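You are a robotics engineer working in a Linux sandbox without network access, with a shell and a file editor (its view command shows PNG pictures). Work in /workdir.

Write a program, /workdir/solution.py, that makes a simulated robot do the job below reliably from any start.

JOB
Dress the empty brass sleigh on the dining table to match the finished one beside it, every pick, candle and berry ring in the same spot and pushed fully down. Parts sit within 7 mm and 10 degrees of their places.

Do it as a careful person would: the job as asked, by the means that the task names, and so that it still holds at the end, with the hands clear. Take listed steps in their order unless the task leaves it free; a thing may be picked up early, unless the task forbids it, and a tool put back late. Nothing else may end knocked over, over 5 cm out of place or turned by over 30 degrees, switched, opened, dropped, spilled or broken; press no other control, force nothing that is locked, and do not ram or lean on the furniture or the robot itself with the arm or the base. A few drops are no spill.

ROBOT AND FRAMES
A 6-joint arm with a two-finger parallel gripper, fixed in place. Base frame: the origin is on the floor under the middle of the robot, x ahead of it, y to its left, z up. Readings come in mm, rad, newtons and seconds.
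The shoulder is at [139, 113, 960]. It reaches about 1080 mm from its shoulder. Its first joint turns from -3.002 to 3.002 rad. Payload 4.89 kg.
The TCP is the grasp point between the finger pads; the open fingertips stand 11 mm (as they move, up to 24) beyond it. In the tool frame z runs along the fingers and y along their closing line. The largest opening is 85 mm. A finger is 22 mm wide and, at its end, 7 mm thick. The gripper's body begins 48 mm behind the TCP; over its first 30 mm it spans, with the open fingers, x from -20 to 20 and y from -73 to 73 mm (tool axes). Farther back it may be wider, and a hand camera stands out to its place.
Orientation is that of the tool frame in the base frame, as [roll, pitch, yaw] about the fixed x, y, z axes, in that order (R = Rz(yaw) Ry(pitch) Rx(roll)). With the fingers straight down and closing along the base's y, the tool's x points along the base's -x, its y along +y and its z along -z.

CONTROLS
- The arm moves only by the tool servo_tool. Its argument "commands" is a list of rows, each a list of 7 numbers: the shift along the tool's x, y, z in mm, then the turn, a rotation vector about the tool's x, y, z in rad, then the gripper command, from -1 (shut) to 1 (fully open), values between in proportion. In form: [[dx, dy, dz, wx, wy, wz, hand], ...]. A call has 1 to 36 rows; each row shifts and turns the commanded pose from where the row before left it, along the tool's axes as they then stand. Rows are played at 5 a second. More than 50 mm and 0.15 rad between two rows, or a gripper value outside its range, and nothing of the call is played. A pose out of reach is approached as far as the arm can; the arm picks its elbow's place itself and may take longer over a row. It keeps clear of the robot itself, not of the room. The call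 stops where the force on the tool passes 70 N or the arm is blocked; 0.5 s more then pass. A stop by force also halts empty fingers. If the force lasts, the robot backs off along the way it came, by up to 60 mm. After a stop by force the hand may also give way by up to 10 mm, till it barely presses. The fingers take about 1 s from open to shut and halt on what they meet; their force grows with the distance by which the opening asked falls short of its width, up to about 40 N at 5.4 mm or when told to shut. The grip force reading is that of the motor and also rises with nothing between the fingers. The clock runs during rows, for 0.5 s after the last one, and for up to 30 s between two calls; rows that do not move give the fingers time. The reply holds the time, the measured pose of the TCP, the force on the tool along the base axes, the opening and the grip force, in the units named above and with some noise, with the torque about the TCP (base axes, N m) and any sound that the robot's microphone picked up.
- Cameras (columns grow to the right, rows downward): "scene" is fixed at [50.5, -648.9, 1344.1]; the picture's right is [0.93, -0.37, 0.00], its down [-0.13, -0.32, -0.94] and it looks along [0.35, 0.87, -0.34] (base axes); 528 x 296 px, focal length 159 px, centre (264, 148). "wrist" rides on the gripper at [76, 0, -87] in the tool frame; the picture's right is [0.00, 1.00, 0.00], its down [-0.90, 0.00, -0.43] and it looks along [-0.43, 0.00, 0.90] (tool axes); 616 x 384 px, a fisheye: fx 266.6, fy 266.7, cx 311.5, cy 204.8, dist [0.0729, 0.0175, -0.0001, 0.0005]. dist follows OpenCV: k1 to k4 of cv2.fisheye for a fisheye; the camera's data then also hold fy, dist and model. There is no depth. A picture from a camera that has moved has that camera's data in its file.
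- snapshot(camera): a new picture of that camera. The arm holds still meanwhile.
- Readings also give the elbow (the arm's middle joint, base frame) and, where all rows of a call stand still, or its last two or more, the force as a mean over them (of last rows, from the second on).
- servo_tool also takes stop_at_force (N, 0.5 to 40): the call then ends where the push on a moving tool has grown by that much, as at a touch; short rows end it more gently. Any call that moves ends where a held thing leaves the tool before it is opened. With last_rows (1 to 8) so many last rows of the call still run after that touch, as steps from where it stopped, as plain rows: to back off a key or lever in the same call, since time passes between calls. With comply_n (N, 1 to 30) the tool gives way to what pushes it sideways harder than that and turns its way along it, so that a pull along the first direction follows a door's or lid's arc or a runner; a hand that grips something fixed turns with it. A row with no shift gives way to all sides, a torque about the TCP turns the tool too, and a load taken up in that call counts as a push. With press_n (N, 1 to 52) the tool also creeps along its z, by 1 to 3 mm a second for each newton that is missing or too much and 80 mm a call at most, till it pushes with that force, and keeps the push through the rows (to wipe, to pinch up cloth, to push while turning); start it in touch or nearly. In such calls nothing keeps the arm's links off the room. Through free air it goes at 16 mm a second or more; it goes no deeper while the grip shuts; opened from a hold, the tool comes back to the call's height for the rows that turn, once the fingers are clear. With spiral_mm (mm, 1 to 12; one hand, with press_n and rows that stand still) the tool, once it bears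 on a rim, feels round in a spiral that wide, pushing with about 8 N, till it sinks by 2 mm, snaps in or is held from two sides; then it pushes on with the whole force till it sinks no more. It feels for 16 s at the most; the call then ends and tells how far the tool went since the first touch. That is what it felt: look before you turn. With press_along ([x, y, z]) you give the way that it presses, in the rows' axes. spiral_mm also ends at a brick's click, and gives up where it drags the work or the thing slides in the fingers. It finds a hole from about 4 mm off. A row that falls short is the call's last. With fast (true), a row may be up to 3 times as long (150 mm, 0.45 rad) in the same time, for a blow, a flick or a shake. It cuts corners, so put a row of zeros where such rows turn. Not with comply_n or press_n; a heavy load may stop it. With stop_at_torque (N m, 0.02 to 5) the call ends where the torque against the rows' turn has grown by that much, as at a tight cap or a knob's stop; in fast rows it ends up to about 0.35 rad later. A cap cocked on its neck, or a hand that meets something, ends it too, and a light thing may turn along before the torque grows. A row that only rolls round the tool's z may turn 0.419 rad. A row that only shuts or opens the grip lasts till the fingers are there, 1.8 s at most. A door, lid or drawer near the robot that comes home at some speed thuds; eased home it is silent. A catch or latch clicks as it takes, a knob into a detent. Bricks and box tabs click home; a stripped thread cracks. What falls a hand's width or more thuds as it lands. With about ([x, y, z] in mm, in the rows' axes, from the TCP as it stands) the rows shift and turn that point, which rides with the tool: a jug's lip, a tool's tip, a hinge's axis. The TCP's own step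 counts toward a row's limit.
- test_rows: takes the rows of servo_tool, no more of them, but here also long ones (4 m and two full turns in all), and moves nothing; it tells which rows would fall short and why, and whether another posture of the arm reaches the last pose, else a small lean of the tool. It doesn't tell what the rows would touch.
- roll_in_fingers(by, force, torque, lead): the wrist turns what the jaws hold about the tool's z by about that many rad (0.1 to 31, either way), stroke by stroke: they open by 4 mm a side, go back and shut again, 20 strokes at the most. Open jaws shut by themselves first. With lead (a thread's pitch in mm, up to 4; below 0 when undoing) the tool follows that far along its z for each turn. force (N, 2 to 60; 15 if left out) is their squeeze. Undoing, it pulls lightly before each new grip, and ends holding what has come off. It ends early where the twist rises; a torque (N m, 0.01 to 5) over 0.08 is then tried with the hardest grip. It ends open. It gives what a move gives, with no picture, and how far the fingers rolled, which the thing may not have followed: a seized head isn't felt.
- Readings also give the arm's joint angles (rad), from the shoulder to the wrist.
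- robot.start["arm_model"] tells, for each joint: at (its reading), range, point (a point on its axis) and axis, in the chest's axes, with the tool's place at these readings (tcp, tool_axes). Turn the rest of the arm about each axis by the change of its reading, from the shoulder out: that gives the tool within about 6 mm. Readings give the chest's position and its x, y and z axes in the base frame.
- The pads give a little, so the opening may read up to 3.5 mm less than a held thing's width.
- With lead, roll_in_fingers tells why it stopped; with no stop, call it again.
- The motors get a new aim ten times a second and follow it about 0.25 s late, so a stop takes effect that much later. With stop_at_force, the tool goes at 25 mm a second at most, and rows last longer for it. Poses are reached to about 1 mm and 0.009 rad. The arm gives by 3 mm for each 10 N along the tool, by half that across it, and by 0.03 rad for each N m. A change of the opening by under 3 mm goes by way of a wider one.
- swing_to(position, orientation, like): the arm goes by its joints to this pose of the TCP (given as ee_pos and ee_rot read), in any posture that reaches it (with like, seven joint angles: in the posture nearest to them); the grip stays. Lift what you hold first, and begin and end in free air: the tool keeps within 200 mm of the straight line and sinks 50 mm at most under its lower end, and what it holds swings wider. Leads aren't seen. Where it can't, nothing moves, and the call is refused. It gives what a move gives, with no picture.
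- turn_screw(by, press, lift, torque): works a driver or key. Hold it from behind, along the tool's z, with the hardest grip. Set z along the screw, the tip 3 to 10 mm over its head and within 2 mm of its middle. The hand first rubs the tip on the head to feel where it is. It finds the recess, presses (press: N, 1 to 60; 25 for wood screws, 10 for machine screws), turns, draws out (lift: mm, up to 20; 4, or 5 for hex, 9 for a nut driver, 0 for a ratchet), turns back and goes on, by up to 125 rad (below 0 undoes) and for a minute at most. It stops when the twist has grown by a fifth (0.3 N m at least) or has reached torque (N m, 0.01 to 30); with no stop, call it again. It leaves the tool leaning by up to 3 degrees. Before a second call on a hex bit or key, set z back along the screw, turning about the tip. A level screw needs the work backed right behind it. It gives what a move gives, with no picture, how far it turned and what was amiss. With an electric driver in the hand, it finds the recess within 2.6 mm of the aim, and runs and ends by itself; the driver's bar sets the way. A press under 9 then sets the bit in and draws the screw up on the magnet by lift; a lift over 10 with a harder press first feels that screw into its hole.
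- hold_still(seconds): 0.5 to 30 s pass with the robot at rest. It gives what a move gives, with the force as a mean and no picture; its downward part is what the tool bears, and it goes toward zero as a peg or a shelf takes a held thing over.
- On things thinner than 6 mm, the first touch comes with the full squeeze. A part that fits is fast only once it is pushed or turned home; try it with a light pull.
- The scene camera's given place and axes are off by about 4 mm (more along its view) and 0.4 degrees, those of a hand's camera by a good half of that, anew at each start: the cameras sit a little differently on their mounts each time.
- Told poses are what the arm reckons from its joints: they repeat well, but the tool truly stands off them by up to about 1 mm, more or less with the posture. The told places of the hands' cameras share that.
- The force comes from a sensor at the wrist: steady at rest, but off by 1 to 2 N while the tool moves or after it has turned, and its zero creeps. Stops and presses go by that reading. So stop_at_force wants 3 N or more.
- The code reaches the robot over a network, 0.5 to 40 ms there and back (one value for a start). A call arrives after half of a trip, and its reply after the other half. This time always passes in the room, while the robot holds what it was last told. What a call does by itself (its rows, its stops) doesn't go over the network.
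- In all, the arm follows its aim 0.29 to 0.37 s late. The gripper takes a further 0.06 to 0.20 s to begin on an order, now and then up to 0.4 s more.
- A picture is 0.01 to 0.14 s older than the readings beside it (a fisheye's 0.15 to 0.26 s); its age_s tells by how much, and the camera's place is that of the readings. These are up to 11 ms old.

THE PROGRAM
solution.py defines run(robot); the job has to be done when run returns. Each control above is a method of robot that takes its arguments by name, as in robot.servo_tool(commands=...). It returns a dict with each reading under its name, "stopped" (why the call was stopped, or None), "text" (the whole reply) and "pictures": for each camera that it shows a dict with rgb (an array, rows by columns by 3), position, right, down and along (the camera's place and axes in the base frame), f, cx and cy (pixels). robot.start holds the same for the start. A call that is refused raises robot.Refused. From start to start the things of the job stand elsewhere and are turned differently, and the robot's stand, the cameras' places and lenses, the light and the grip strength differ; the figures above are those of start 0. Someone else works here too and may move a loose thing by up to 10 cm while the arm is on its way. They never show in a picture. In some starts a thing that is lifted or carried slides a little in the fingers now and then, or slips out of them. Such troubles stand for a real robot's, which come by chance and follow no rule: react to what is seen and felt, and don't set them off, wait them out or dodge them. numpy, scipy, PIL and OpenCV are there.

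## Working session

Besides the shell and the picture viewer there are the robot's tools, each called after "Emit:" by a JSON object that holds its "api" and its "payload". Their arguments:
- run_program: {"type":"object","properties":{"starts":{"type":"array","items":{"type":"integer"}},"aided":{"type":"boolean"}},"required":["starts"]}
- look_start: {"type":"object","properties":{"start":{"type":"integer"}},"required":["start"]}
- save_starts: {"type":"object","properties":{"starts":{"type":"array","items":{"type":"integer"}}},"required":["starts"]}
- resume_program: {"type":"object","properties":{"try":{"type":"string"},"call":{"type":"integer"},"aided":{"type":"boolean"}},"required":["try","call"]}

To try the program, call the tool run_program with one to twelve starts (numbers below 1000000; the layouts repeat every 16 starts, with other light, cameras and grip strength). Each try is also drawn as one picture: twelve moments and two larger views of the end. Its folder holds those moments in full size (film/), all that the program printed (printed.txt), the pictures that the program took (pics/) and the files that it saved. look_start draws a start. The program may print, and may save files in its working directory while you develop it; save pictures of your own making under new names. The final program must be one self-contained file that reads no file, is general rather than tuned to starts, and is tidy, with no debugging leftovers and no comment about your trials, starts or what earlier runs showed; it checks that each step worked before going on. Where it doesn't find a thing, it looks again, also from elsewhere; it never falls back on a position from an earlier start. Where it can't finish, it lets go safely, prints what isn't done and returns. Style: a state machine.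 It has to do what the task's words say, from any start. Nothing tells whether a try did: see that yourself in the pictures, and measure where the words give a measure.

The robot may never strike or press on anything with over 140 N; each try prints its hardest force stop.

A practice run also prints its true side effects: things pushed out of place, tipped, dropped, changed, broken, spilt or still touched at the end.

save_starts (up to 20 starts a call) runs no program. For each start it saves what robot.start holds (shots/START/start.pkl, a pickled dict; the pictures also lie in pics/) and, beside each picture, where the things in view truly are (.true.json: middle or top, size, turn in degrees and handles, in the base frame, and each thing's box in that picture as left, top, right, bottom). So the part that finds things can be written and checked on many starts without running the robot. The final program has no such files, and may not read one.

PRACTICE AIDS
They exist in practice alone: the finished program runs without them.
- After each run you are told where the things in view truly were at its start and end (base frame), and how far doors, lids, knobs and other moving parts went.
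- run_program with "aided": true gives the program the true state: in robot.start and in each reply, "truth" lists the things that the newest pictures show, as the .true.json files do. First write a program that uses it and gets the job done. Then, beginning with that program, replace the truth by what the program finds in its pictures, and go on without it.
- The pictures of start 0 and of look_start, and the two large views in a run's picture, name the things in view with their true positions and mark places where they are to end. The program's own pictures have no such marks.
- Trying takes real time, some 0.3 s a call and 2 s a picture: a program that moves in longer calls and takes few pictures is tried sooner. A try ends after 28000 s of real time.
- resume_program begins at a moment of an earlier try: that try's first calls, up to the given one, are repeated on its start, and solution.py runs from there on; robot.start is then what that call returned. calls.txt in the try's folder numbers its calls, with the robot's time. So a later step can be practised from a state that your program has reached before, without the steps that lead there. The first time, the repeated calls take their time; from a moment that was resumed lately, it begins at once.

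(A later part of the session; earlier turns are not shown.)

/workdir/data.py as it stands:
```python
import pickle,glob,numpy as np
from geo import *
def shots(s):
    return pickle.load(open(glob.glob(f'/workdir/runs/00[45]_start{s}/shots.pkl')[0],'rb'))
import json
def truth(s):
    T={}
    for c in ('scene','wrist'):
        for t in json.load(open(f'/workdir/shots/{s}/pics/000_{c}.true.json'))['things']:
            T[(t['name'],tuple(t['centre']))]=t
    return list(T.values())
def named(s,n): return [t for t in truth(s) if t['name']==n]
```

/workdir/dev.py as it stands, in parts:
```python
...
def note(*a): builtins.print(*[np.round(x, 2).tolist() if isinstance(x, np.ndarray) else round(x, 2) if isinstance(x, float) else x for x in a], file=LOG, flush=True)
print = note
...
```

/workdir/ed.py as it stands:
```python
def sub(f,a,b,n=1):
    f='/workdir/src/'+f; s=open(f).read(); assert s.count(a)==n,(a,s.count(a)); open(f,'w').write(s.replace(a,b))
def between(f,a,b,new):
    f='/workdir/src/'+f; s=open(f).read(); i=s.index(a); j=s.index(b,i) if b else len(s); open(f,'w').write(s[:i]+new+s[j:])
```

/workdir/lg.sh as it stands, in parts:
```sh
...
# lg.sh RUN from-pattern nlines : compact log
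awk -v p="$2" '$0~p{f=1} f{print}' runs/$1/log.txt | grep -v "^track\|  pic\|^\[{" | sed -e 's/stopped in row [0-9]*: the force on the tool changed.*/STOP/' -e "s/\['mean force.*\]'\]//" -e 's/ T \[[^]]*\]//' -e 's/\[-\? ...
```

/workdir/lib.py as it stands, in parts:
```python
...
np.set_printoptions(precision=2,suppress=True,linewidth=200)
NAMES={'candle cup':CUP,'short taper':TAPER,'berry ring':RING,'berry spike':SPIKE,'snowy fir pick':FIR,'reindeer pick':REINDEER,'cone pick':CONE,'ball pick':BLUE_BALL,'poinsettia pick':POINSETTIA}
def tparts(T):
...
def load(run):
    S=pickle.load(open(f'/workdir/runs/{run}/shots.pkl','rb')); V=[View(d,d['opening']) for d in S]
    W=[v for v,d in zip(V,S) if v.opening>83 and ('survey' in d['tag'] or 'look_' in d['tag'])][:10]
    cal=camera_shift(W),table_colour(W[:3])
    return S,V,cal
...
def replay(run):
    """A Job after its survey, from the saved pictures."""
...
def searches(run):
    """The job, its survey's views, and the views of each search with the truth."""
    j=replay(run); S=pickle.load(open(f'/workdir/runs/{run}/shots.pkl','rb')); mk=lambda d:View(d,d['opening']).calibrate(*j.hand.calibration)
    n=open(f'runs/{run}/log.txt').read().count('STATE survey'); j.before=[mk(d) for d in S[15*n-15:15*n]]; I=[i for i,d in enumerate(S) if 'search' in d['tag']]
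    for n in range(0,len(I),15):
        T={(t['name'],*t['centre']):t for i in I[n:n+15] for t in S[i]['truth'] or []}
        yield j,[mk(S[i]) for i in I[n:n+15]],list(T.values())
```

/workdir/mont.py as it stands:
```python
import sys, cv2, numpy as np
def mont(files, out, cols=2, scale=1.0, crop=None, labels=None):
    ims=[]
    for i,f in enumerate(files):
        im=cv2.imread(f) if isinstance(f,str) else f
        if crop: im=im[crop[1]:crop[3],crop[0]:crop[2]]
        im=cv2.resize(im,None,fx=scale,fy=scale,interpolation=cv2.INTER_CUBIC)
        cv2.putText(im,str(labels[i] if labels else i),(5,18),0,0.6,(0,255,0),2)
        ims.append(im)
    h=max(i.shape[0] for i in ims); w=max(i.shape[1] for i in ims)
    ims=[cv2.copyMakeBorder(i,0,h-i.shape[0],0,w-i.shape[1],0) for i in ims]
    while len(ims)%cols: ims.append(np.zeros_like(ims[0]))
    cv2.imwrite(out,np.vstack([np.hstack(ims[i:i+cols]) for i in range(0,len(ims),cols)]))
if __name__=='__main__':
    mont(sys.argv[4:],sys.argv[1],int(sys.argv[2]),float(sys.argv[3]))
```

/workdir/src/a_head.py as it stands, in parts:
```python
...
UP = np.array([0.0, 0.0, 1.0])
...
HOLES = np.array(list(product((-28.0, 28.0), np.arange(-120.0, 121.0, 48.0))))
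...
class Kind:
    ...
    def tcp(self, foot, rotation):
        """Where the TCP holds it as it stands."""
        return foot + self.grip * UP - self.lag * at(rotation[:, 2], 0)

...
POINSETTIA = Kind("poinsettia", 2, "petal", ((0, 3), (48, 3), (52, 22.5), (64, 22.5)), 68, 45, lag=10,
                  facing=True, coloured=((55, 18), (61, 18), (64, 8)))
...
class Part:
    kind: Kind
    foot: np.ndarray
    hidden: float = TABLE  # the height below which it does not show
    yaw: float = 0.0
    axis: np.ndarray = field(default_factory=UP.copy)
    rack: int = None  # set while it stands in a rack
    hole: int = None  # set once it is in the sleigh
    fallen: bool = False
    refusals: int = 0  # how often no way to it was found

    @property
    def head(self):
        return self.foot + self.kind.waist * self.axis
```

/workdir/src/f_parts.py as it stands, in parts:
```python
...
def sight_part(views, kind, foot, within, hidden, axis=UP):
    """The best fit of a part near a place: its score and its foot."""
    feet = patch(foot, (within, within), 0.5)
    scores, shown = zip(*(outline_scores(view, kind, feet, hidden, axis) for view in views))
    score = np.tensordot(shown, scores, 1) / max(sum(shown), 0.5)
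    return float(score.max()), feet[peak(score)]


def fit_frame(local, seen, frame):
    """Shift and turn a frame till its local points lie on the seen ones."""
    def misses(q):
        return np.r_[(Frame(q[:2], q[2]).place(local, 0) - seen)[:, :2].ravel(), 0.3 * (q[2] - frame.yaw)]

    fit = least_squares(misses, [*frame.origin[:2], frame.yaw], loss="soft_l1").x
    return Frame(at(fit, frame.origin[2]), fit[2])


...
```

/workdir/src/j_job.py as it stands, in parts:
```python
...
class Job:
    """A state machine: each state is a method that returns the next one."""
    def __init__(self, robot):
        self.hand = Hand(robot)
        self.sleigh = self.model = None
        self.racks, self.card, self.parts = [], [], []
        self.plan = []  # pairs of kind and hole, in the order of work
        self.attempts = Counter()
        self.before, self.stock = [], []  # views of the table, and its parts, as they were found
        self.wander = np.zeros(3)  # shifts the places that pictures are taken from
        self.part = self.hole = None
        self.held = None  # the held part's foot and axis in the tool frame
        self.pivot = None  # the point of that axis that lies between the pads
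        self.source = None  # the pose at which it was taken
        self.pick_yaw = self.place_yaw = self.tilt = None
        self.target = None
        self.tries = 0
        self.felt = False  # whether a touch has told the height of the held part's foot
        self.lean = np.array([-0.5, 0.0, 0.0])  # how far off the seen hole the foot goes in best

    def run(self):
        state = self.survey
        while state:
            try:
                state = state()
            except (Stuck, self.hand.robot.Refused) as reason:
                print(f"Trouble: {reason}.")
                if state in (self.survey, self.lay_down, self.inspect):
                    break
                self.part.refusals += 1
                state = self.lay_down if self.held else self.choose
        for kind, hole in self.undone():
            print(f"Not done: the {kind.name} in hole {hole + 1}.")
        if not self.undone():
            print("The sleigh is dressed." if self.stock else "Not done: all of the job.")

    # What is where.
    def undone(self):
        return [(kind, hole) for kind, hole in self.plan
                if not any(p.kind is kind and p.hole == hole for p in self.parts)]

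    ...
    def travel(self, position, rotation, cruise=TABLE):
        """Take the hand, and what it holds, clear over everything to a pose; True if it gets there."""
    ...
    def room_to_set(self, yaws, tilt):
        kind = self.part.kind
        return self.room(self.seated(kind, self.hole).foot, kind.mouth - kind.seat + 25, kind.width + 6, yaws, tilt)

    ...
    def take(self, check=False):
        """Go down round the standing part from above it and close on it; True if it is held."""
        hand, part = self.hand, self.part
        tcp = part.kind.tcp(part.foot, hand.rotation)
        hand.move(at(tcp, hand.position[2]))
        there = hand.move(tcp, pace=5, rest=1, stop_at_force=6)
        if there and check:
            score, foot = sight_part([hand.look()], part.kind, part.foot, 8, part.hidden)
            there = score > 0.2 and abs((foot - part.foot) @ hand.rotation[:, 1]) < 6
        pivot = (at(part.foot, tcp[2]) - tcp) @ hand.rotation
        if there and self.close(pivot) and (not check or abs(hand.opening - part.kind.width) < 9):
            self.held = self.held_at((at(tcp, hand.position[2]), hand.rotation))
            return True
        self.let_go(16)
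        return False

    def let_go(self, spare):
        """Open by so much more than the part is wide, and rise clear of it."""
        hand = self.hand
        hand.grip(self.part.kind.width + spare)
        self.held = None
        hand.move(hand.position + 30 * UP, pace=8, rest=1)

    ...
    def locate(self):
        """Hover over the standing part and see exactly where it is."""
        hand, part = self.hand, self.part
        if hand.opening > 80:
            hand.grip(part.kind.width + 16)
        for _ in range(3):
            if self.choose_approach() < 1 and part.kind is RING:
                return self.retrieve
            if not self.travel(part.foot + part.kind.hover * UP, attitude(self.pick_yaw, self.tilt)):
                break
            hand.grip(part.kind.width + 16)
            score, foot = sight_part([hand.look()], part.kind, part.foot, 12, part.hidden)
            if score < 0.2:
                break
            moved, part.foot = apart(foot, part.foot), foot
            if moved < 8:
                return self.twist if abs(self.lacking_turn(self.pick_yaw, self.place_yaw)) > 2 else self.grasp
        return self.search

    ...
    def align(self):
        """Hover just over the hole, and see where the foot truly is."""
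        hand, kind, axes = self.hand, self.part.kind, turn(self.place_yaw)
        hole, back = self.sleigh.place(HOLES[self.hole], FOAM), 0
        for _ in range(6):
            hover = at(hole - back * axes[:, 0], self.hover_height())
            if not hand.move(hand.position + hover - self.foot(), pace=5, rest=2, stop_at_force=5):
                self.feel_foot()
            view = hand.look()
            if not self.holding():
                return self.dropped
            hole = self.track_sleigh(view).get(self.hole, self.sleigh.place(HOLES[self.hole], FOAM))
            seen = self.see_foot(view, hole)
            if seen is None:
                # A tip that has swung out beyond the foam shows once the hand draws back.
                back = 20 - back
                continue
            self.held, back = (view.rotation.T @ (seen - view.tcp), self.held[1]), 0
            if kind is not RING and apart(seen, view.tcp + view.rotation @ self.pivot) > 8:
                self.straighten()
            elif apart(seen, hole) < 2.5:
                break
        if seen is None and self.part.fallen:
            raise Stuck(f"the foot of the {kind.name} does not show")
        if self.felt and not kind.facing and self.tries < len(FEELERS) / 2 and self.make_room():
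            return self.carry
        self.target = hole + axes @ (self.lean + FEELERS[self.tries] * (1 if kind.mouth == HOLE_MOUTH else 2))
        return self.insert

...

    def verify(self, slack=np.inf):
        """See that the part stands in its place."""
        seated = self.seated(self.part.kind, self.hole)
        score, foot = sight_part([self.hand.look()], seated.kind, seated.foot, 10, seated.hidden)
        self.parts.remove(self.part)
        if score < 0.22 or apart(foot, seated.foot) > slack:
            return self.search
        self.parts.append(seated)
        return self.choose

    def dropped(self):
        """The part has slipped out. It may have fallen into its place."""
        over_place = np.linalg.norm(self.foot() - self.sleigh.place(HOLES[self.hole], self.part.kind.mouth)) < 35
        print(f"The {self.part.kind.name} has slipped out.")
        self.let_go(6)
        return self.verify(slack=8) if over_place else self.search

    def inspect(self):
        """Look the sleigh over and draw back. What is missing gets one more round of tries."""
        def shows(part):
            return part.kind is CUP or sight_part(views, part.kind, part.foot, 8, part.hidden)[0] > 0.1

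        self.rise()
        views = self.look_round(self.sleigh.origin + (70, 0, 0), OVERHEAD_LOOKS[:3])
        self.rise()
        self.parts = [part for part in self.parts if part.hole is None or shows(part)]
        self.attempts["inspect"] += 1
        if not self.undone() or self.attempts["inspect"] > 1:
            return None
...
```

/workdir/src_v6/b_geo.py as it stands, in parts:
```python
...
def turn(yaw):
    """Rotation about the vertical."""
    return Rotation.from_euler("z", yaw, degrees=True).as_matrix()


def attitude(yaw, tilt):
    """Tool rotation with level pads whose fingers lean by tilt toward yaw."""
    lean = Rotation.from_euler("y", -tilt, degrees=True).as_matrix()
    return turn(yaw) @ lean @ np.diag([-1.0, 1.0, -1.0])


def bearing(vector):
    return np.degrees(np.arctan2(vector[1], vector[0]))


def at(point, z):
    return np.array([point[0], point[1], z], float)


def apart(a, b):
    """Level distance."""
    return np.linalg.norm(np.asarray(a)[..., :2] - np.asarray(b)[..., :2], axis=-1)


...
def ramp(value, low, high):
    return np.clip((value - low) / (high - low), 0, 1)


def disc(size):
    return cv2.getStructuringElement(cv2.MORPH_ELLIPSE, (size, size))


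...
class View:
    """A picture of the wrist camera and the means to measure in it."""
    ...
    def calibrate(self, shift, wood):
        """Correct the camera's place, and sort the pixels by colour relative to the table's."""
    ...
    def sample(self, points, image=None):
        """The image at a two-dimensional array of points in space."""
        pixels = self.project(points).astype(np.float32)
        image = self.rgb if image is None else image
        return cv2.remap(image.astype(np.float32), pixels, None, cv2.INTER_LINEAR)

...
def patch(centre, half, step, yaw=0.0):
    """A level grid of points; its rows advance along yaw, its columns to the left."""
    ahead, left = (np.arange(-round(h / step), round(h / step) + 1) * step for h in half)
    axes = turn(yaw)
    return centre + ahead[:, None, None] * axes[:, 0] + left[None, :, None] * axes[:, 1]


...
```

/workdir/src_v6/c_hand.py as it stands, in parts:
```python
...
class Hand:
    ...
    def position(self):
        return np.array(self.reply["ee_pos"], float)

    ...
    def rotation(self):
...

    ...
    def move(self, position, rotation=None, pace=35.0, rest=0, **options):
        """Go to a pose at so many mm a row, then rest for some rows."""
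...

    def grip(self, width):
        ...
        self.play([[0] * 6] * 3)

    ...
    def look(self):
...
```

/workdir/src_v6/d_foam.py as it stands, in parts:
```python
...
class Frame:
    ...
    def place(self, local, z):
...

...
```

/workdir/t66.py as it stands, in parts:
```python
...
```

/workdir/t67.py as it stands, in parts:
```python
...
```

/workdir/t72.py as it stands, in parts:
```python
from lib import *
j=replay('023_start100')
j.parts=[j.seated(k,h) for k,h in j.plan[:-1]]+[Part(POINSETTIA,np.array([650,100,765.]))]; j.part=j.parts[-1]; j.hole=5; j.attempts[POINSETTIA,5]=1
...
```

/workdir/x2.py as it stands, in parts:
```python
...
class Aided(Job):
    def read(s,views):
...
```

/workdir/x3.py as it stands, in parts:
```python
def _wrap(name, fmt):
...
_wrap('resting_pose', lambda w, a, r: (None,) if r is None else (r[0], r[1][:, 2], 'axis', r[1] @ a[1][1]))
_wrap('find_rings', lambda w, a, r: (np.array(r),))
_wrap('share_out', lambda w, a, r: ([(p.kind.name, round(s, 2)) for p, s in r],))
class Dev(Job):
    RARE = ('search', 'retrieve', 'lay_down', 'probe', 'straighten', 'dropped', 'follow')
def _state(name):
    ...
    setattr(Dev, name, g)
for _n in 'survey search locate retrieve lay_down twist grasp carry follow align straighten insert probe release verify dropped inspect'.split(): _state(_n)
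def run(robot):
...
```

```bash
cd /workdir && awk '/STATE locate poinsettia 5/{f=1} f' runs/027_start122/log.txt | sed -e 's/stopped in row [0-9]*: the force on the tool changed.*/STOP/' -e "s/\['mean force.*\]'\]//" | head -38 | cut -c1-190; python3 t67.py '/027_' | cut -c1-200; python3 t66.py '/027_'; cat > t73.py <<'E'
from lib import *
import sys
# rectified views of a poinsettia's head at each picture of its handling
ims=[]
for run,hole in zip(sys.argv[1::2],map(int,sys.argv[2::2])):
    j=replay(run); S=pickle.load(open(f'runs/{run}/shots.pkl','rb')); L=open(f'runs/{run}/log.txt').read().split('\n')
    i=max(n for n,l in enumerate(L) if l.startswith(f'STATE locate poinsettia {hole}')); row=[]
    for n,l in enumerate(L[i:],i):
        if l.startswith('  pic') and len(row)<5:
            d=S[int(l.split()[1])]; v=View(d,d['opening']).calibrate(*j.hand.calibration)
            if 'locate' in l or 'take' in l or 'verify' in l: foot=np.array(eval(L[n+1][L[n+1].index('['):L[n+1].index(']')+1]))
            else: foot=v.tcp+v.rotation@held
            P=patch(foot+60*UP,(35,35),0.28,j.sleigh.yaw if len(row)>1 else j.racks[0][0].yaw)
            row.append(np.uint8(v.sample(P))[::-1,::-1,::-1].copy())
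        if l.startswith('STATE carry'): held=np.array(eval(l[l.index('held')+5:]))
    ims+=row
mont(ims,'v/a.png',5,1.0)
E
python3 t73.py 027_start122 5 027_start122 2 025_start111 5 026_start117 5
```

```text
STATE locate poinsettia 5 tries 0
  # 411 travel<locate t 632.2 [818.6, -357.4, 917.6] [3.14, 0.523, -2.438] F [-0.4, 0.6, -1.1] T [-0.01, -0.1, -0.05] w 51.1 0.1  
  # 412 travel<locate t 635.5 [750.3, 76.0, 918.0] [-3.141, 0.522, -2.799] F [0.2, -0.1, -0.9] T [0.05, -0.06, 0.02] w 51.1 0.0  
  # 413 travel<locate t 638.1 [750.2, 76.0, 878.5] [3.14, 0.524, -2.799] F [-0.1, 0.5, 0.7] T [-0.08, 0.04, -0.03] w 51.1 0.1  
  # 414 grip<locate t 639.5 [750.2, 76.0, 878.5] [3.14, 0.524, -2.799] F [-0.1, 0.3, 0.7] T [-0.06, 0.04, -0.02] w 61.2 0.1  
  pic 109 locate<g
sight_part locate poinsettia 0.59 [751.36, 75.95, 765.3] off 1.0
STATE grasp poinsettia 5 tries 0
  # 416 take<grasp t 640.5 [746.6, 74.0, 878.4] [3.14, 0.524, -2.799] F [-0.3, 0.6, 0.9] T [-0.1, 0.04, -0.04] w 61.2 0.1  
  # 417 take<grasp t 643.3 [746.8, 73.9, 833.7] [3.14, 0.524, -2.799] F [0.1, -0.1, 0.1] T [0.0, 0.02, 0.0] w 61.2 0.1  
  pic 110 take<grasp
sight_part take poinsettia 0.5 [750.86, 76.95, 765.3] off 1.12
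  # 419 grip<close t 645.2 [746.8, 73.9, 833.9] [3.14, 0.524, -2.799] F [0.1, -0.5, 0.2] T [0.05, 0.03, 0.02] w 44.8 33.2  
  # 420 grasp<g t 646.9 [747.0, 73.9, 865.1] [3.14, 0.522, -2.8] F [-0.1, -0.1, -1.1] T [0.03, -0.09, -0.01] w 44.8 32.7  
STATE carry poinsettia 5 tries 0 tilt 30 lean [-0.5, 0.0, 0.0] held [29.99, -0.08, 61.9]
  # 421 travel<carry t 648.4 [747.2, 74.0, 970.8] [3.14, 0.522, -2.8] F [-0.2, 0.3, -0.8] T [-0.03, -0.07, -0.04] w 43.2 28.4  
  # 422 travel<carry t 650.8 [838.9, -214.5, 969.9] [3.138, 0.525, -2.787] F [-0.2, 0.4, -0.4] T [-0.06, -0.03, -0.04] w 43.2 28.7  
  # 423 travel<carry t 654.1 [839.2, -214.4, 915.4] [3.14, 0.525, -2.786] F [0.1, -0.5, 0.5] T [0.05, 0.03, 0.04] w 43.2 28.6  
  pic 111 carry<g
STATE align poinsettia 5 tries 0
  # 425 align<g t 655.9 [838.9, -215.2, 901.0] [3.14, 0.525, -2.786] F [-0.3, -0.4, 0.2] T [0.03, -0.01, 0.01] w 43.2 29.0  
  pic 112 align<g
find_tip see_foot exp [843.87, -212.69, 832.94] hole [843.99, -213.0, 823.0] seen [843.44, -212.85, 832.94]
STATE insert poinsettia 5 tries 0 tilt 30 lean [-0.5, 0.0, 0.0] held [30.39, -0.09, 61.67]
  # 427 set_down<insert t 657.4 [839.1, -214.2, 891.9] [3.14, 0.525, -2.786] F [0.3, 0.3, -0.3] T [-0.04, 0.01, -0.02] w 43.2 28.6  
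  # 428 set_down<insert t 659.8 [839.7, -214.3, 865.6] [-3.142, 0.531, -2.785] F [0.2, -0.2, 1.1] T [0.0, -0.01, -0.01] w 43.2 28.3 STOP
STATE release poinsettia 5 tries 0 tilt 30 lean [-0.5, 0.0, 0.0] held [30.39, -0.09, 61.67]
  # 429 release<g t 661.2 [839.6, -214.3, 865.6] [-3.141, 0.532, -2.784] F [-0.5, 0.1, 6.0] T [0.07, 0.01, 0.01] w 43.2 29.0  
  # 430 grip<let_go t 663.1 [839.7, -214.3, 865.6] [3.141, 0.53, -2.786] F [-0.2, -0.5, 0.0] T [0.06, -0.02, 0.02] w 51.1 0.0  
  # 431 let_go<release t 664.7 [839.7, -214.2, 892.4] [3.141, 0.53, -2.786] F [-0.2, -0.5, -1.0] T [0.08, -0.08, 0.01] w 51.1 0.0  
STATE verify poinsettia 5 tries 0
  pic 113 verify<g
sight_part verify poinsettia 0.37 [843.99, -215.5, 798.0] off 2.5
STATE inspect poinsettia 5 tries 0
  # 433 travel<rise t 666.3 [839.3, -214.1, 1000.0] [3.141, 0.529, -2.786] F [-0.2, -0.1, -0.9] T [0.05, -0.07, -0.02] w 51.1 0.1  
  # 434 travel<rise t 668.1 [640.7, -213.9, 1000.8] [-3.138, 0.264, -3.142] F [0.5, 0.2, -0.3] T [-0.03, 0.09, -0.01] w 51.1 0.0  
  # 435 travel<rise t 669.8 [640.2, -213.8, 1100.3] [-3.14, 0.26, -3.142] F [0.4, -0.3, -0.6] T [0.03, 0.02, 0.0] w 51.1 0.1  
  # 436 grip<rise t 671.6 [640.2, -213.8, 1100.3] [-3.14, 0.26, -3.142] F [0.5, -0.1, -0.5] T [-0.01, 0.05, 0.0] w 85.1 0.0  
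7 117  cup-0.7 cup-0.7 tape+0.2 tape+0.2 ring-0.2 ring-0.2 spik+0.1 spik+0.3 fir+0.1 fir+0.3 rein-0.7 cone-0.4 ball-0.9 ball-0.6 poin+0.2 poin+0.4
7 122  cup-0.7 cup-0.9 tape+0.5 tape+0.2 ring-0.1 ring-0.1 spik+0.4 spik+0.3 fir+0.2 fir+0.5 rein-0.4 cone-0.5 ball-0.7 ball-0.6 poin+0.5 poin-1.0
7 123  cup-1.0 cup-0.7 tape+0.2 tape+0.3 ring+0.1 ring+0.0 spik-0.2 spik+0.3 fir+0.1 fir+0.1 rein-0.6 cone-0.9 ball-0.6 ball-4.7 poin+0.3 poin+0.5
7 124  cup-0.7 cup-0.7 tape+1.6 tape+0.6 ring+0.1 ring+0.1 spik+0.5 spik+0.3 fir+0.4 fir+0.8 rein-0.3 cone-0.8 ball-0.8 ball-0.9 poin+0.4 poin+0.5
7 125  rein-0.9 cone-0.7 ball-0.7 ball-0.8 poin+0.2 poin+0.3 cup-0.8 cup-0.5 tape+0.3 tape+0.2 ring-0.1 ring-0.2 spik+0.3 spik+0.2 fir+0.3 fir+0.2
7 25   cup-0.3 cup-0.5 tape+0.2 tape+0.4 ring-0.1 ring-0.2 spik+0.3 spik+0.2 fir+0.5 fir+0.2 rein-0.7 cone-0.7 ball+1.6 ball-0.6 poin+0.2 poin+0.2
027_start117 taper:17.7>17.2
027_start122 candle cup:26.8>26.5 poinsettia:44.8>43.2
027_start123 taper:17.7>17.2 berry ring:34.5>33.1
027_start124 candle cup:26.7>26.4 taper:17.5>17.2 fir:39.6>39.3
027_start125
027_start25 berry ring:35.7>35.3 berry spike:18.1>17.6 berry spike:18.1>17.6
```

View /workdir/v/a.png

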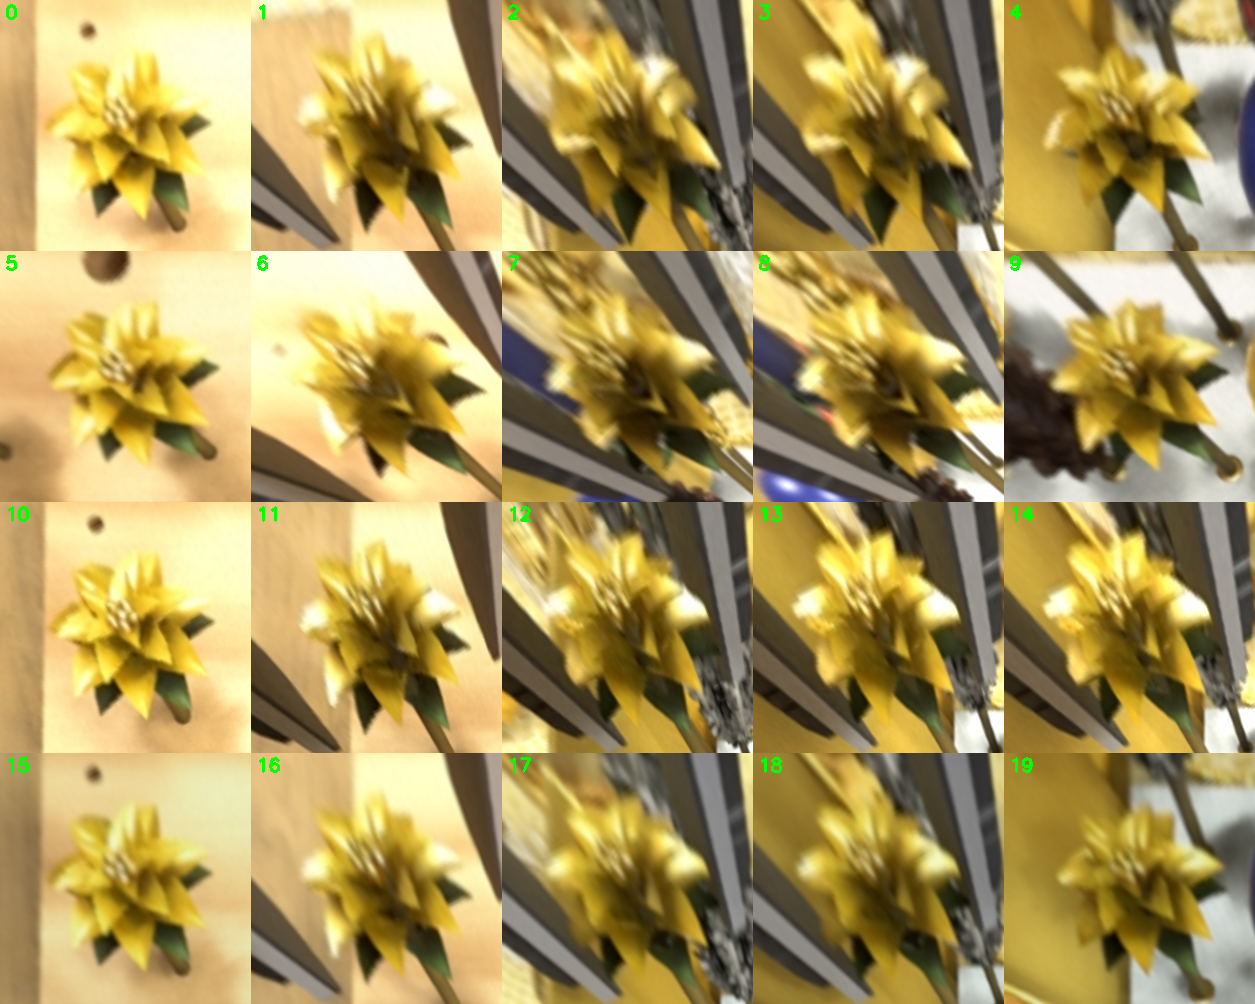

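```bash
cd /workdir && cat > t74.py <<'E'
from lib import *
import sys
# pairs of views (locate, verify) of the parts whose turn shows
out=[]
for run in sorted(os.listdir('runs')):
    if run[:3]<'023': continue
    j=replay(run); S=pickle.load(open(f'runs/{run}/shots.pkl','rb')); L=open(f'runs/{run}/log.txt').read().split('\n')
    for n,l in enumerate(L):
        for name in ('poinsettia','reindeer'):
            foot=lambda l:np.array(eval(l[l.index('['):l.index(']')+1]))
            if l.startswith('sight_part locate '+name): a=(S[int(L[n-1].split()[1])],foot(l))
            if l.startswith('STATE align '+name): k=n
            if l.startswith('sight_part verify '+name):
                b=(S[int(L[n-1].split()[1])],foot(l)); hole=int(L[n-2].split()[3])
                out.append(dict(run=run,name=name,hole=hole,a=a,b=b,cal=j.hand.calibration,sleigh=j.sleigh.yaw,seat=j.sleigh.place(HOLES[hole],798)))
pickle.dump(out,open('pairs.pkl','wb')); print(len(out))
E
python3 t74.py; cat > t75.py <<'E'
from lib import *
P=pickle.load(open('pairs.pkl','rb')); ims=[]
for p in [p for p in P if p['name']=='reindeer'][8:16]:
    for d,foot in (p['a'],p['b']):
        v=View(d,d['opening']).calibrate(*p['cal']); yaw=bearing(v.rotation[:,2])
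        ims.append(np.uint8(v.sample(patch(foot+60*UP,(60,35),0.35,yaw)))[::-1,::-1,::-1].copy())
mont(ims,'v/a.png',8,0.8)
E
python3 t75.py
```

```text
105
```

View /workdir/v/a.png

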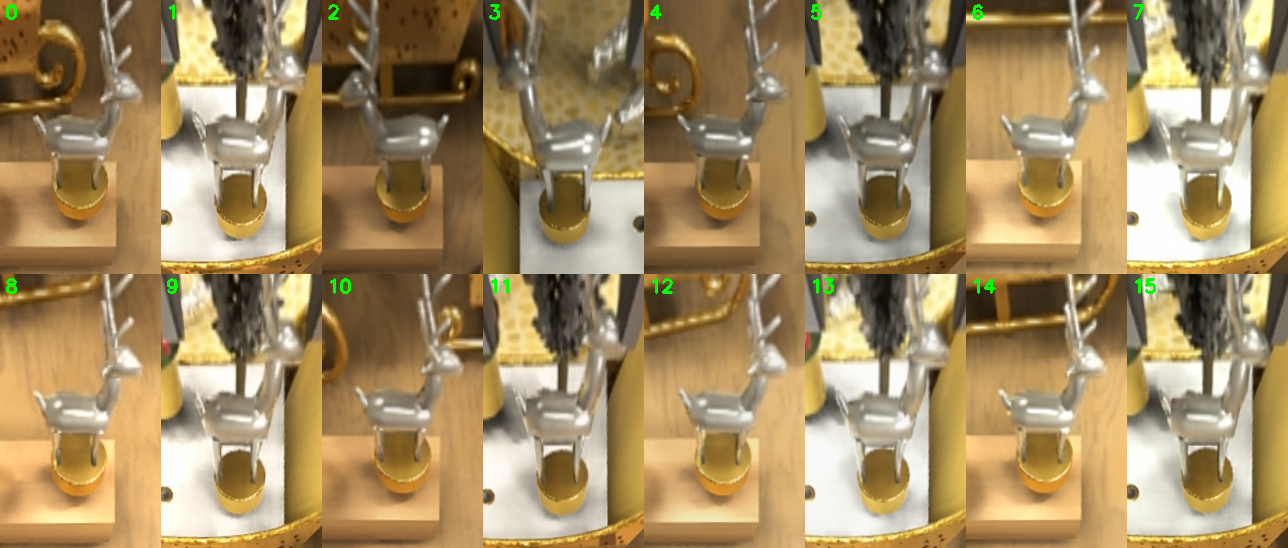

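```bash
cd /workdir && cat > t76.py <<'E'
from lib import *
P=[p for p in pickle.load(open('pairs.pkl','rb')) if p['name']=='poinsettia']
for p in P:
    p['V']=[View(d,d['opening']).calibrate(*p['cal']) for d,_ in (p['a'],p['b'])]; p['F']=[p['a'][1],p['b'][1]]
def feats(v,which):
    logs=np.log(v.rgb.astype(np.float32)+8); light,red,blue=logs[...,1],logs[...,0]-logs[...,1],logs[...,2]-logs[...,1]
    hp=lambda x,s=6:x-cv2.GaussianBlur(x,(0,0),s)
    return {'light':hp(light),'redch':hp(logs[...,0]),'wreath':v.colours['wreath'],'red':hp(red),'leaf':ramp(light,4.7,4.0)*ramp(red,0.05,-0.1)}[which]
def measure(p,which,h,R):
    a,b=p['V']; step=.5
    A=a.sample(patch(p['F'][0]+h*UP,(R,R),step,bearing(a.rotation[:,2])),feats(a,which)); mask=np.float32(apart(patch(np.zeros(3),(R,R),step),np.zeros(3))<R)
    fb=feats(b,which); D=np.arange(-24,25.,1)
    sc=[np.nan_to_num(cv2.matchTemplate(b.sample(patch(p['F'][1]+h*UP,(R+3,R+3),step,bearing(b.rotation[:,2])+d),fb),A,cv2.TM_CCOEFF_NORMED,mask=mask)).max() for d in D]
    return D[np.argmax(sc)],max(sc)
TRUE={('027_start122',5):13,('027_start122',2):2,('025_start111',5):-10,('026_start117',5):-5}
for which in ('light','redch','wreath','red'):
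  for h,R in ((54,24),(58,22),(58,17)):
    M=np.array([measure(p,which,h,R) for p in P]); t=np.array([TRUE.get((p['run'],p['hole']),0) for p in P]); e=M[:,0]-t
    print(which,h,R,'mean %.1f sd %.1f max %.0f'%(e.mean(),e.std(),abs(e).max()),'score %.2f..%.2f'%(M[:,1].min(),np.median(M[:,1])),'outliers',M[t!=0,0],t[t!=0],flush=True)
E
python3 t76.py
```

```text
light 54 24 mean -0.3 sd 1.2 max 3 score 0.52..0.75 outliers [-8. -4.  0. 10.] [-10  -5   2  13]
light 58 22 mean -0.3 sd 1.1 max 3 score 0.55..0.74 outliers [-8. -5.  0. 10.] [-10  -5   2  13]
light 58 17 mean -0.1 sd 1.0 max 3 score 0.63..0.84 outliers [-8. -5.  1. 11.] [-10  -5   2  13]
redch 54 24 mean -0.4 sd 1.4 max 4 score 0.57..0.79 outliers [-7. -4.  0.  9.] [-10  -5   2  13]
redch 58 22 mean -0.4 sd 1.4 max 4 score 0.57..0.78 outliers [-7. -4.  0.  9.] [-10  -5   2  13]
redch 58 17 mean -0.2 sd 1.2 max 5 score 0.65..0.85 outliers [-8. -5.  2. 10.] [-10  -5   2  13]
wreath 54 24 mean 0.8 sd 2.4 max 10 score 0.63..0.81 outliers [-7. -6.  2.  5.] [-10  -5   2  13]
wreath 58 22 mean -0.0 sd 3.5 max 10 score 0.68..0.81 outliers [-3. -6. -3.  4.] [-10  -5   2  13]
wreath 58 17 mean 0.5 sd 8.4 max 24 score 0.00..0.89 outliers [-10.  13.   1.  14.] [-10  -5   2  13]
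red 54 24 mean -0.5 sd 4.5 max 37 score 0.26..0.54 outliers [ -8.  -5.   0. -24.] [-10  -5   2  13]
red 58 22 mean 0.1 sd 1.0 max 3 score 0.35..0.56 outliers [-8. -5.  0. 12.] [-10  -5   2  13]
red 58 17 mean -0.0 sd 0.9 max 2 score 0.47..0.67 outliers [-8. -5.  1. 14.] [-10  -5   2  13]
```

```bash
cd /workdir && cp -r src src_v7 && cat > e.py <<'E'
from ed import *
sub('a_head.py','''    fallen: bool = False
''','''    askew: float = 0.0  # how far it is turned there from facing as the sleigh does
    fallen: bool = False
''')
sub('f_parts.py','''def fit_frame(local, seen, frame):''','''def petals(view, foot, yaw, half=17):
    """The light and shade of a poinsettia's head, as from above and upright at a yaw."""
    light = np.log(view.rgb[..., 1] + np.float32(8))
    return view.sample(patch(foot + 58 * UP, (half, half), 0.5, yaw), light - cv2.GaussianBlur(light, (0, 0), 6))


def petals_turn(known, view, foot, yaw):
    """How far a poinsettia whose petals are known is turned from a yaw."""
    turns = np.arange(-22.0, 23.0)
    scores = [cv2.matchTemplate(petals(view, foot, yaw + by, 20), known, cv2.TM_CCOEFF_NORMED,
                                mask=np.float32(disc(len(known)))).max() for by in turns]
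    return turns[np.argmax(scores)] if max(scores) > 0.45 else 0.0


def fit_frame(local, seen, frame):''')
sub('j_job.py','''        self.target = None
''','''        self.target = None
        self.petals = None  # how a poinsettia looks before it is taken
''')
sub('j_job.py','''        for kind, hole in self.undone():
            print(f"Not done: the {kind.name} in hole {hole + 1}.")
        if not self.undone():
            print("The sleigh is dressed." if self.stock else "Not done: all of the job.")
''','''        faults = [f"the {kind.name} in hole {hole + 1}" for kind, hole in self.undone()]
        faults += [f"the turn of the {p.kind.name} in hole {p.hole + 1}" for p in self.parts if abs(p.askew) > 8]
        for fault in faults if self.stock else ["all of the job"]:
            print(f"Not done: {fault}.")
        if self.stock and not faults:
            print("The sleigh is dressed.")
''')
sub('j_job.py','''        tcp = part.kind.tcp(part.foot, hand.rotation)
        hand.move(at(tcp, hand.position[2]))''','''        tcp, spare = part.kind.tcp(part.foot, hand.rotation), hand.opening - part.kind.width
        hand.move(at(tcp, hand.position[2]))''')
sub('j_job.py','''            return True
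        self.let_go(16)
        return False''','''            return True
        self.let_go(spare)
        return False''')
sub('j_job.py','''            score, foot = sight_part([hand.look()], part.kind, part.foot, 12, part.hidden)
            if score < 0.2:
                break
            moved, part.foot = apart(foot, part.foot), foot
''','''            view = hand.look()
            score, foot = sight_part([view], part.kind, part.foot, 12, part.hidden)
            if score < 0.2:
                break
            moved, part.foot = apart(foot, part.foot), foot
            if part.kind is POINSETTIA:
                self.petals = petals(view, foot, part.yaw)
''')
between('j_job.py','    def verify(self, slack=np.inf):','    def dropped(self):','''    def verify(self, slack=np.inf):
        """See that the part stands in its place. A poinsettia may have rolled in the fingers."""
        seated, view = self.seated(self.part.kind, self.hole), self.hand.look()
        score, foot = sight_part([view], seated.kind, seated.foot, 10, seated.hidden)
        self.parts.remove(self.part)
        if score < 0.22 or apart(foot, seated.foot) > slack:
            return self.search
        if seated.kind is POINSETTIA and self.petals is not None:
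            seated.askew = petals_turn(self.petals, view, foot, self.sleigh.yaw)
        self.part = seated
        self.parts.append(seated)
        return self.adjust if abs(seated.askew) > 4 and self.attempts["adjust", self.hole] < 4 else self.choose

    def adjust(self):
        """Take the seated part again, and turn it in its hole as far as there is room for the fingers."""
        part, tilt = self.part, 30
        self.attempts["adjust", self.hole] += 1
        stroke, swings = np.clip(-part.askew, -12, 12), np.arange(-30.0, 31.0, 2.0)
        rooms = np.min([self.room_to_set(self.place_yaw + swings + by, tilt) for by in (0, stroke / 2, stroke)], axis=0)
        first = self.place_yaw + swings[np.argmax(rooms - abs(swings) / 30)]
        if not (rooms.max() > -2 and self.travel(part.foot + part.kind.hover * UP, attitude(first, tilt)) and self.take()):
            return self.choose
        self.tilt, self.place_yaw = tilt, first + stroke
        rotation = attitude(self.place_yaw, tilt)
        self.hand.move(self.foot() - rotation @ self.held[0], rotation, pace=0.5)
        return self.release

''')
sub('j_job.py','''        if not (rooms.max() > -2 and self.travel(part.foot + part.kind.hover * UP, attitude(first, tilt)) and self.take()):
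''','''        above = part.foot + part.kind.hover * UP
        if not (rooms.max() > -2 and self.travel(above, attitude(first, tilt)) and self.take()):
''')
E
python3 e.py; awk 'length>120' src/*.py
sed -i "s/release verify dropped inspect'/release verify adjust dropped inspect'/; s/'dropped', 'follow')/'dropped', 'follow', 'adjust')/" dev.py
python3 - <<'E'
s=open('/workdir/dev.py').read()
s=s.replace("_wrap('find_rings'","_wrap('petals_turn', lambda w, a, r: (float(r),))\n_wrap('find_rings'")
open('/workdir/dev.py','w').write(s)
E
cat > x8.py <<'E'
# turn each poinsettia in its slot behind the program's back
_take=Job.take
RNG=np.random.default_rng()
def take(s,check=False):
    ok=_take(s,check)
    if ok and check and s.part.kind is POINSETTIA:
        h=s.hand; pos,rot=h.pose; a=RNG.choice([-18,-13,-8,8,13,18]); note('INJECT',a); r=turn(a)@rot
        h.move(s.foot()-r@s.held[0],r,rest=1); h.grip(57); h.move(pos,rot,rest=1); h.grip(0)
    return ok
Dev.take=take
E
./mk.sh dev.py x3.py x8.py; cat > t77.py <<'E'
from lib import *
j=replay('023_start100')
for hole in (2,5):
  j.parts=[j.seated(k,h) for k,h in j.plan if hole==5 or h!=5]; j.part=[p for p in j.parts if p.hole==hole][0]; j.hole=hole; swings=np.arange(-30.,31,2); py={2:48,5:27}[hole]
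  for stroke in (-12,12,6):
    rooms=np.min([j.room_to_set(py+swings+by,30) for by in (0,stroke/2,stroke)],axis=0); print(hole,stroke,rooms.max().round(1),py+swings[np.argmax(rooms-abs(swings)/30)])
E
python3 t77.py
```

```text
2 -12 3.1 56.0
2 12 3.1 44.0
2 6 4.5 48.0
5 -12 0.0 39.0
5 12 0.0 27.0
5 6 0.2 29.0
```

Emit:
{"api": "run_program", "payload": {"starts": [4,13,10]}}

```text
start 4: the program ran to its end; ended at 676 s after 442 calls; force stops 0; side effects: none; picture: runs/028_start4/film.png
truly, at the start (base frame, mm): brass sleigh middle [756.0, -258.0, 822.0], turned -91.0 degrees; poinsettia pick middle [650.0, 117.0, 797.0], turned -98.0 degrees; poinsettia pick middle [639.0, 38.0, 797.0], turned -98.0 degrees; berry spike middle [729.0, 141.0, 835.0], turned -98.0 degrees; berry spike middle [709.0, -7.0, 835.0], turned -98.0 degrees; snowy fir pick middle [804.0, 131.0, 842.0], turned -98.0 degrees; short taper middle [719.0, 68.0, 819.0], turned -98.0 degrees; short taper middle [793.0, 58.0, 819.0], turned -98.0 degrees; snowy fir pick middle [784.0, -18.0, 842.0], turned -98.0 degrees; candle cup middle [652.0, -99.0, 790.0], turned -90.0 degrees; candle cup middle [652.0, -166.0, 790.0], turned -90.0 degrees; cone pick middle [652.0, -233.0, 804.0], turned -90.0 degrees; ball pick middle [652.0, -300.0, 800.0], turned -90.0 degrees; ball pick middle [653.0, -367.0, 800.0], turned -90.0 degrees; reindeer pick middle [653.0, -435.0, 813.0], turned -90.0 degrees; berry ring middle [671.0, -511.0, 765.0], turned -59.0 degrees
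truly, at the end (base frame, mm): brass sleigh middle [756.0, -258.0, 822.0], turned -91.0 degrees; poinsettia pick middle [731.0, -135.0, 830.0], turned -90.0 degrees; poinsettia pick middle [728.0, -279.0, 830.0], turned -89.0 degrees; berry spike middle [785.0, -232.0, 868.0], turned -138.0 degrees; berry spike middle [784.0, -280.0, 868.0], turned -127.0 degrees; snowy fir pick middle [789.0, -138.0, 874.0], turned -83.0 degrees; short taper middle [782.0, -328.0, 881.0], turned -150.0 degrees; short taper middle [785.0, -184.0, 881.0], turned -155.0 degrees; snowy fir pick middle [781.0, -378.0, 875.0], turned 176.0 degrees; candle cup middle [786.0, -184.0, 822.0], turned -109.0 degrees; candle cup middle [783.0, -328.0, 822.0], turned -90.0 degrees; cone pick middle [729.0, -231.0, 836.0], turned -90.0 degrees; ball pick middle [730.0, -183.0, 832.0], turned -39.0 degrees; ball pick middle [727.0, -326.0, 832.0], turned -142.0 degrees; reindeer pick middle [725.0, -376.0, 845.0], turned -92.0 degrees; berry ring middle [784.0, -185.0, 852.0], turned -81.0 degrees
done []  misses 1 t 675.6

start 13: the program ran to its end; ended at 729 s after 477 calls; force stops 0; side effects: none; picture: runs/028_start13/film.png
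truly, at the start (base frame, mm): brass sleigh middle [830.0, -240.0, 822.0], turned 95.0 degrees; poinsettia pick middle [668.0, 147.0, 797.0], turned -85.0 degrees; poinsettia pick middle [675.0, 68.0, 797.0], turned -85.0 degrees; berry spike middle [741.0, 188.0, 835.0], turned -85.0 degrees; berry spike middle [753.0, 39.0, 835.0], turned -85.0 degrees; snowy fir pick middle [816.0, 194.0, 842.0], turned -85.0 degrees; short taper middle [746.0, 114.0, 819.0], turned -85.0 degrees; short taper middle [821.0, 120.0, 819.0], turned -85.0 degrees; snowy fir pick middle [829.0, 45.0, 842.0], turned -85.0 degrees; candle cup middle [673.0, -42.0, 790.0], turned -85.0 degrees; candle cup middle [679.0, -108.0, 790.0], turned -85.0 degrees; cone pick middle [684.0, -175.0, 804.0], turned -85.0 degrees; ball pick middle [690.0, -242.0, 800.0], turned -85.0 degrees; ball pick middle [695.0, -309.0, 800.0], turned -85.0 degrees; reindeer pick middle [701.0, -377.0, 813.0], turned -85.0 degrees; berry ring middle [670.0, -445.0, 765.0], turned -90.0 degrees
truly, at the end (base frame, mm): brass sleigh middle [830.0, -240.0, 822.0], turned 95.0 degrees; poinsettia pick middle [869.0, -360.0, 830.0], turned 102.0 degrees; poinsettia pick middle [856.0, -216.0, 830.0], turned 94.0 degrees; berry spike middle [804.0, -269.0, 868.0], turned -114.0 degrees; berry spike middle [801.0, -220.0, 868.0], turned -113.0 degrees; snowy fir pick middle [814.0, -367.0, 875.0], turned -161.0 degrees; short taper middle [795.0, -173.0, 881.0], turned -104.0 degrees; short taper middle [808.0, -317.0, 881.0], turned -94.0 degrees; snowy fir pick middle [792.0, -124.0, 874.0], turned -53.0 degrees; candle cup middle [809.0, -317.0, 822.0], turned -107.0 degrees; candle cup middle [795.0,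 -174.0, 822.0], turned -86.0 degrees; cone pick middle [860.0, -264.0, 836.0], turned -93.0 degrees; ball pick middle [865.0, -312.0, 832.0], turned -133.0 degrees; ball pick middle [851.0, -168.0, 832.0], turned -117.0 degrees; reindeer pick middle [846.0, -119.0, 846.0], turned 96.0 degrees; berry ring middle [807.0, -317.0, 852.0], turned -89.0 degrees
done []  misses 2 t 728.6

start 10: the program ran to its end; ended at 1021 s after 642 calls; force stops 0; side effects: sl cup on the floor; picture: runs/028_start10/film.png
truly, at the start (base frame, mm): brass sleigh middle [854.0, -340.0, 822.0], turned -98.0 degrees; poinsettia pick middle [751.0, 75.0, 797.0], turned -98.0 degrees; poinsettia pick middle [739.0, -4.0, 797.0], turned -98.0 degrees; berry spike middle [831.0, 98.0, 835.0], turned -98.0 degrees; berry spike middle [809.0, -50.0, 835.0], turned -98.0 degrees; snowy fir pick middle [905.0, 87.0, 842.0], turned -98.0 degrees; short taper middle [819.0, 25.0, 819.0], turned -98.0 degrees; short taper middle [893.0, 14.0, 819.0], turned -98.0 degrees; snowy fir pick middle [883.0, -61.0, 842.0], turned -98.0 degrees; candle cup middle [728.0, -121.0, 790.0], turned -90.0 degrees; candle cup middle [728.0, -188.0, 790.0], turned -90.0 degrees; cone pick middle [728.0, -255.0, 804.0], turned -90.0 degrees; ball pick middle [728.0, -322.0, 800.0], turned -90.0 degrees; ball pick middle [728.0, -389.0, 800.0], turned -90.0 degrees; reindeer pick middle [729.0, -458.0, 813.0], turned -90.0 degrees; berry ring middle [717.0, -530.0, 765.0], turned -28.0 degrees
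truly, at the end (base frame, mm): brass sleigh middle [854.0, -340.0, 822.0], turned -98.0 degrees; poinsettia pick middle [842.0, -214.0, 830.0], turned -105.0 degrees; poinsettia pick middle [823.0, -356.0, 830.0], turned -99.0 degrees; berry spike middle [886.0, -319.0, 868.0], turned -148.0 degrees; berry spike middle [878.0, -364.0, 868.0], turned -138.0 degrees; snowy fir pick middle [899.0, -223.0, 874.0], turned -133.0 degrees; short taper middle [872.0, -412.0, 881.0], turned -154.0 degrees; short taper middle [893.0, 14.0, 819.0], turned -98.0 degrees; snowy fir pick middle [864.0, -461.0, 874.0], turned 178.0 degrees; candle cup middle [206.0, -1081.0, 13.0], turned -22.0 degrees; candle cup middle [872.0, -412.0, 822.0], turned -98.0 degrees; cone pick middle [829.0, -309.0, 836.0], turned -104.0 degrees; ball pick middle [836.0, -262.0, 832.0], turned -45.0 degrees; ball pick middle [817.0, -404.0, 832.0], turned -156.0 degrees; reindeer pick middle [810.0, -453.0, 845.0], turned -98.0 degrees; berry ring middle [871.0, -412.0, 852.0], turned -38.0 degrees
done [('candle cup', 10), ('taper', 10), ('berry ring', 10)] drop:e cup sear sear sear sear sear sear sear misses 0 t 1020.5
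```

```bash
cd /workdir && grep -n "INJECT\|petals_turn\|STATE adjust" runs/028_*/log.txt | cut -c1-120; awk '/STATE grasp candle cup 10/{f=1} f' runs/028_start10/log.txt | grep -v "  pic" | sed -e "s/\['mean force.*\]'\]//" | head -16 | cut -c1-260; awk '/INJECT/{f=1} f' runs/028_start4/log.txt | head -8 | cut -c1-170
```

```text
runs/028_start10/log.txt:604:INJECT -13
runs/028_start10/log.txt:657:INJECT -8
runs/028_start13/log.txt:239:INJECT -8
runs/028_start13/log.txt:291:INJECT 8
runs/028_start4/log.txt:536:INJECT 13
runs/028_start4/log.txt:588:INJECT 8
STATE grasp candle cup 10 tries 0
  # 62 take<take t 92.5 [728.6, -122.6, 864.9] [-3.142, 0.525, -2.819] F [-0.4, 0.5, 0.2] T [-0.07, -0.03, -0.04] w 43.7 0.0  
  # 63 take<take t 95.4 [728.2, -122.5, 819.5] [-3.142, 0.525, -2.819] F [0.5, 0.4, 0.3] T [-0.05, 0.08, -0.01] w 43.7 0.2  
sight_part take candle cup 0.83 [728.5, -122.5, 765.3] off 0.0
  # 65 grip<close t 97.4 [728.1, -122.4, 819.8] [3.14, 0.525, -2.819] F [0.6, 1.1, 1.1] T [-0.01, 0.07, 0.0] w 25.1 37.9  
  # 66 grasp<g t 99.1 [727.8, -122.1, 851.3] [-3.142, 0.525, -2.819] F [0.7, 0.0, -0.4] T [0.02, 0.07, 0.01] w 12.4 1.8  
STATE carry candle cup 10 tries 0 tilt 30 lean [-0.5, 0.0, 0.0] held [27.32, -0.08, 47.16]
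  # 67 travel<carry t 100.0 [728.3, -122.2, 860.5] [3.14, 0.524, -2.818] F [-0.1, 0.4, 0.2] T [-0.06, 0.02, -0.02] w 0.0 29.6 stopped in row 3: the held thing left the tool; the commanded pose is now the measured one ['heard: thud, thud, thud, thud', 'stopped 
STATE dropped candle cup 10 tries 0
The candle cup has slipped out.
  # 68 grip<let_go t 101.9 [727.9, -122.2, 859.5] [-3.14, 0.527, -2.817] F [0.5, 0.2, 0.0] T [-0.02, 0.08, 0.02] w 32.9 0.2  ['mean force: [0.4, 0.23, 0.04]', 'heard: thud, thud, thud, thud']
  # 69 let_go<dropped t 103.6 [727.9, -121.9, 890.0] [-3.14, 0.527, -2.817] F [0.3, 0.2, -0.5] T [-0.03, 0.01, -0.01] w 32.9 0.0  
STATE search candle cup 10 tries 0
  # 70 travel<rise t 105.1 [727.9, -122.0, 1000.3] [-3.14, 0.526, -2.817] F [0.7, 0.3, -0.4] T [-0.02, 0.06, -0.01] w 32.9 0.1  
  # 71 travel<rise t 106.6 [639.6, -122.0, 999.9] [3.138, 0.265, -3.14] F [1.4, 0.9, -0.5] T [-0.1, 0.15, -0.02] w 32.9 0.0  
  # 72 travel<rise t 108.3 [640.8, -121.7, 1100.6] [3.14, 0.257, 3.135] F [1.3, 1.2, -0.6] T [-0.16, 0.13, -0.03] w 32.9 0.1  
INJECT 13
  # 365 take<grasp t 560.5 [635.7, 32.7, 832.9] [-3.14, 0.527, -2.191] F [0.0, 0.6, 0.5] T [-0.12, -0.02, -0.03] w 43.9 35.9  
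  # 366 grip<take t 561.9 [635.7, 32.7, 832.9] [-3.14, 0.527, -2.191] F [-0.5, 0.2, 0.5] T [-0.08, -0.03, -0.02] w 57.5 0.2  ['mean force: [-0.29, 0.34, 0.39]']
  # 367 take<grasp t 563.1 [634.7, 34.0, 833.3] [-3.141, 0.525, -2.417] F [-0.1, 0.2, 0.1] T [-0.03, -0.04, -0.01] w 57.5 0.0  
  # 368 grip<take t 564.9 [634.6, 33.9, 833.5] [-3.141, 0.525, -2.417] F [-0.1, 0.0, -0.1] T [-0.02, -0.03, 0.0] w 44.9 35.8  ['mean force: [-0.25, 0.06, 0.13]']
  # 369 grasp<g t 566.5 [634.6, 33.9, 864.8] [-3.141, 0.525, -2.417] F [-0.2, 0.1, -0.2] T [-0.02, -0.04, -0.03] w 44.9 36.6  
STATE carry poinsettia 2 tries 0 tilt 30 lean [-0.5, 0.0, 0.0] held [29.49, 0.08, 61.03]
  # 370 travel<carry t 567.7 [634.2, 34.2, 959.6] [3.141, 0.524, -2.417] F [-0.2, -0.2, -0.7] T [0.05, -0.06, 0.01] w 44.9 36.7  
```

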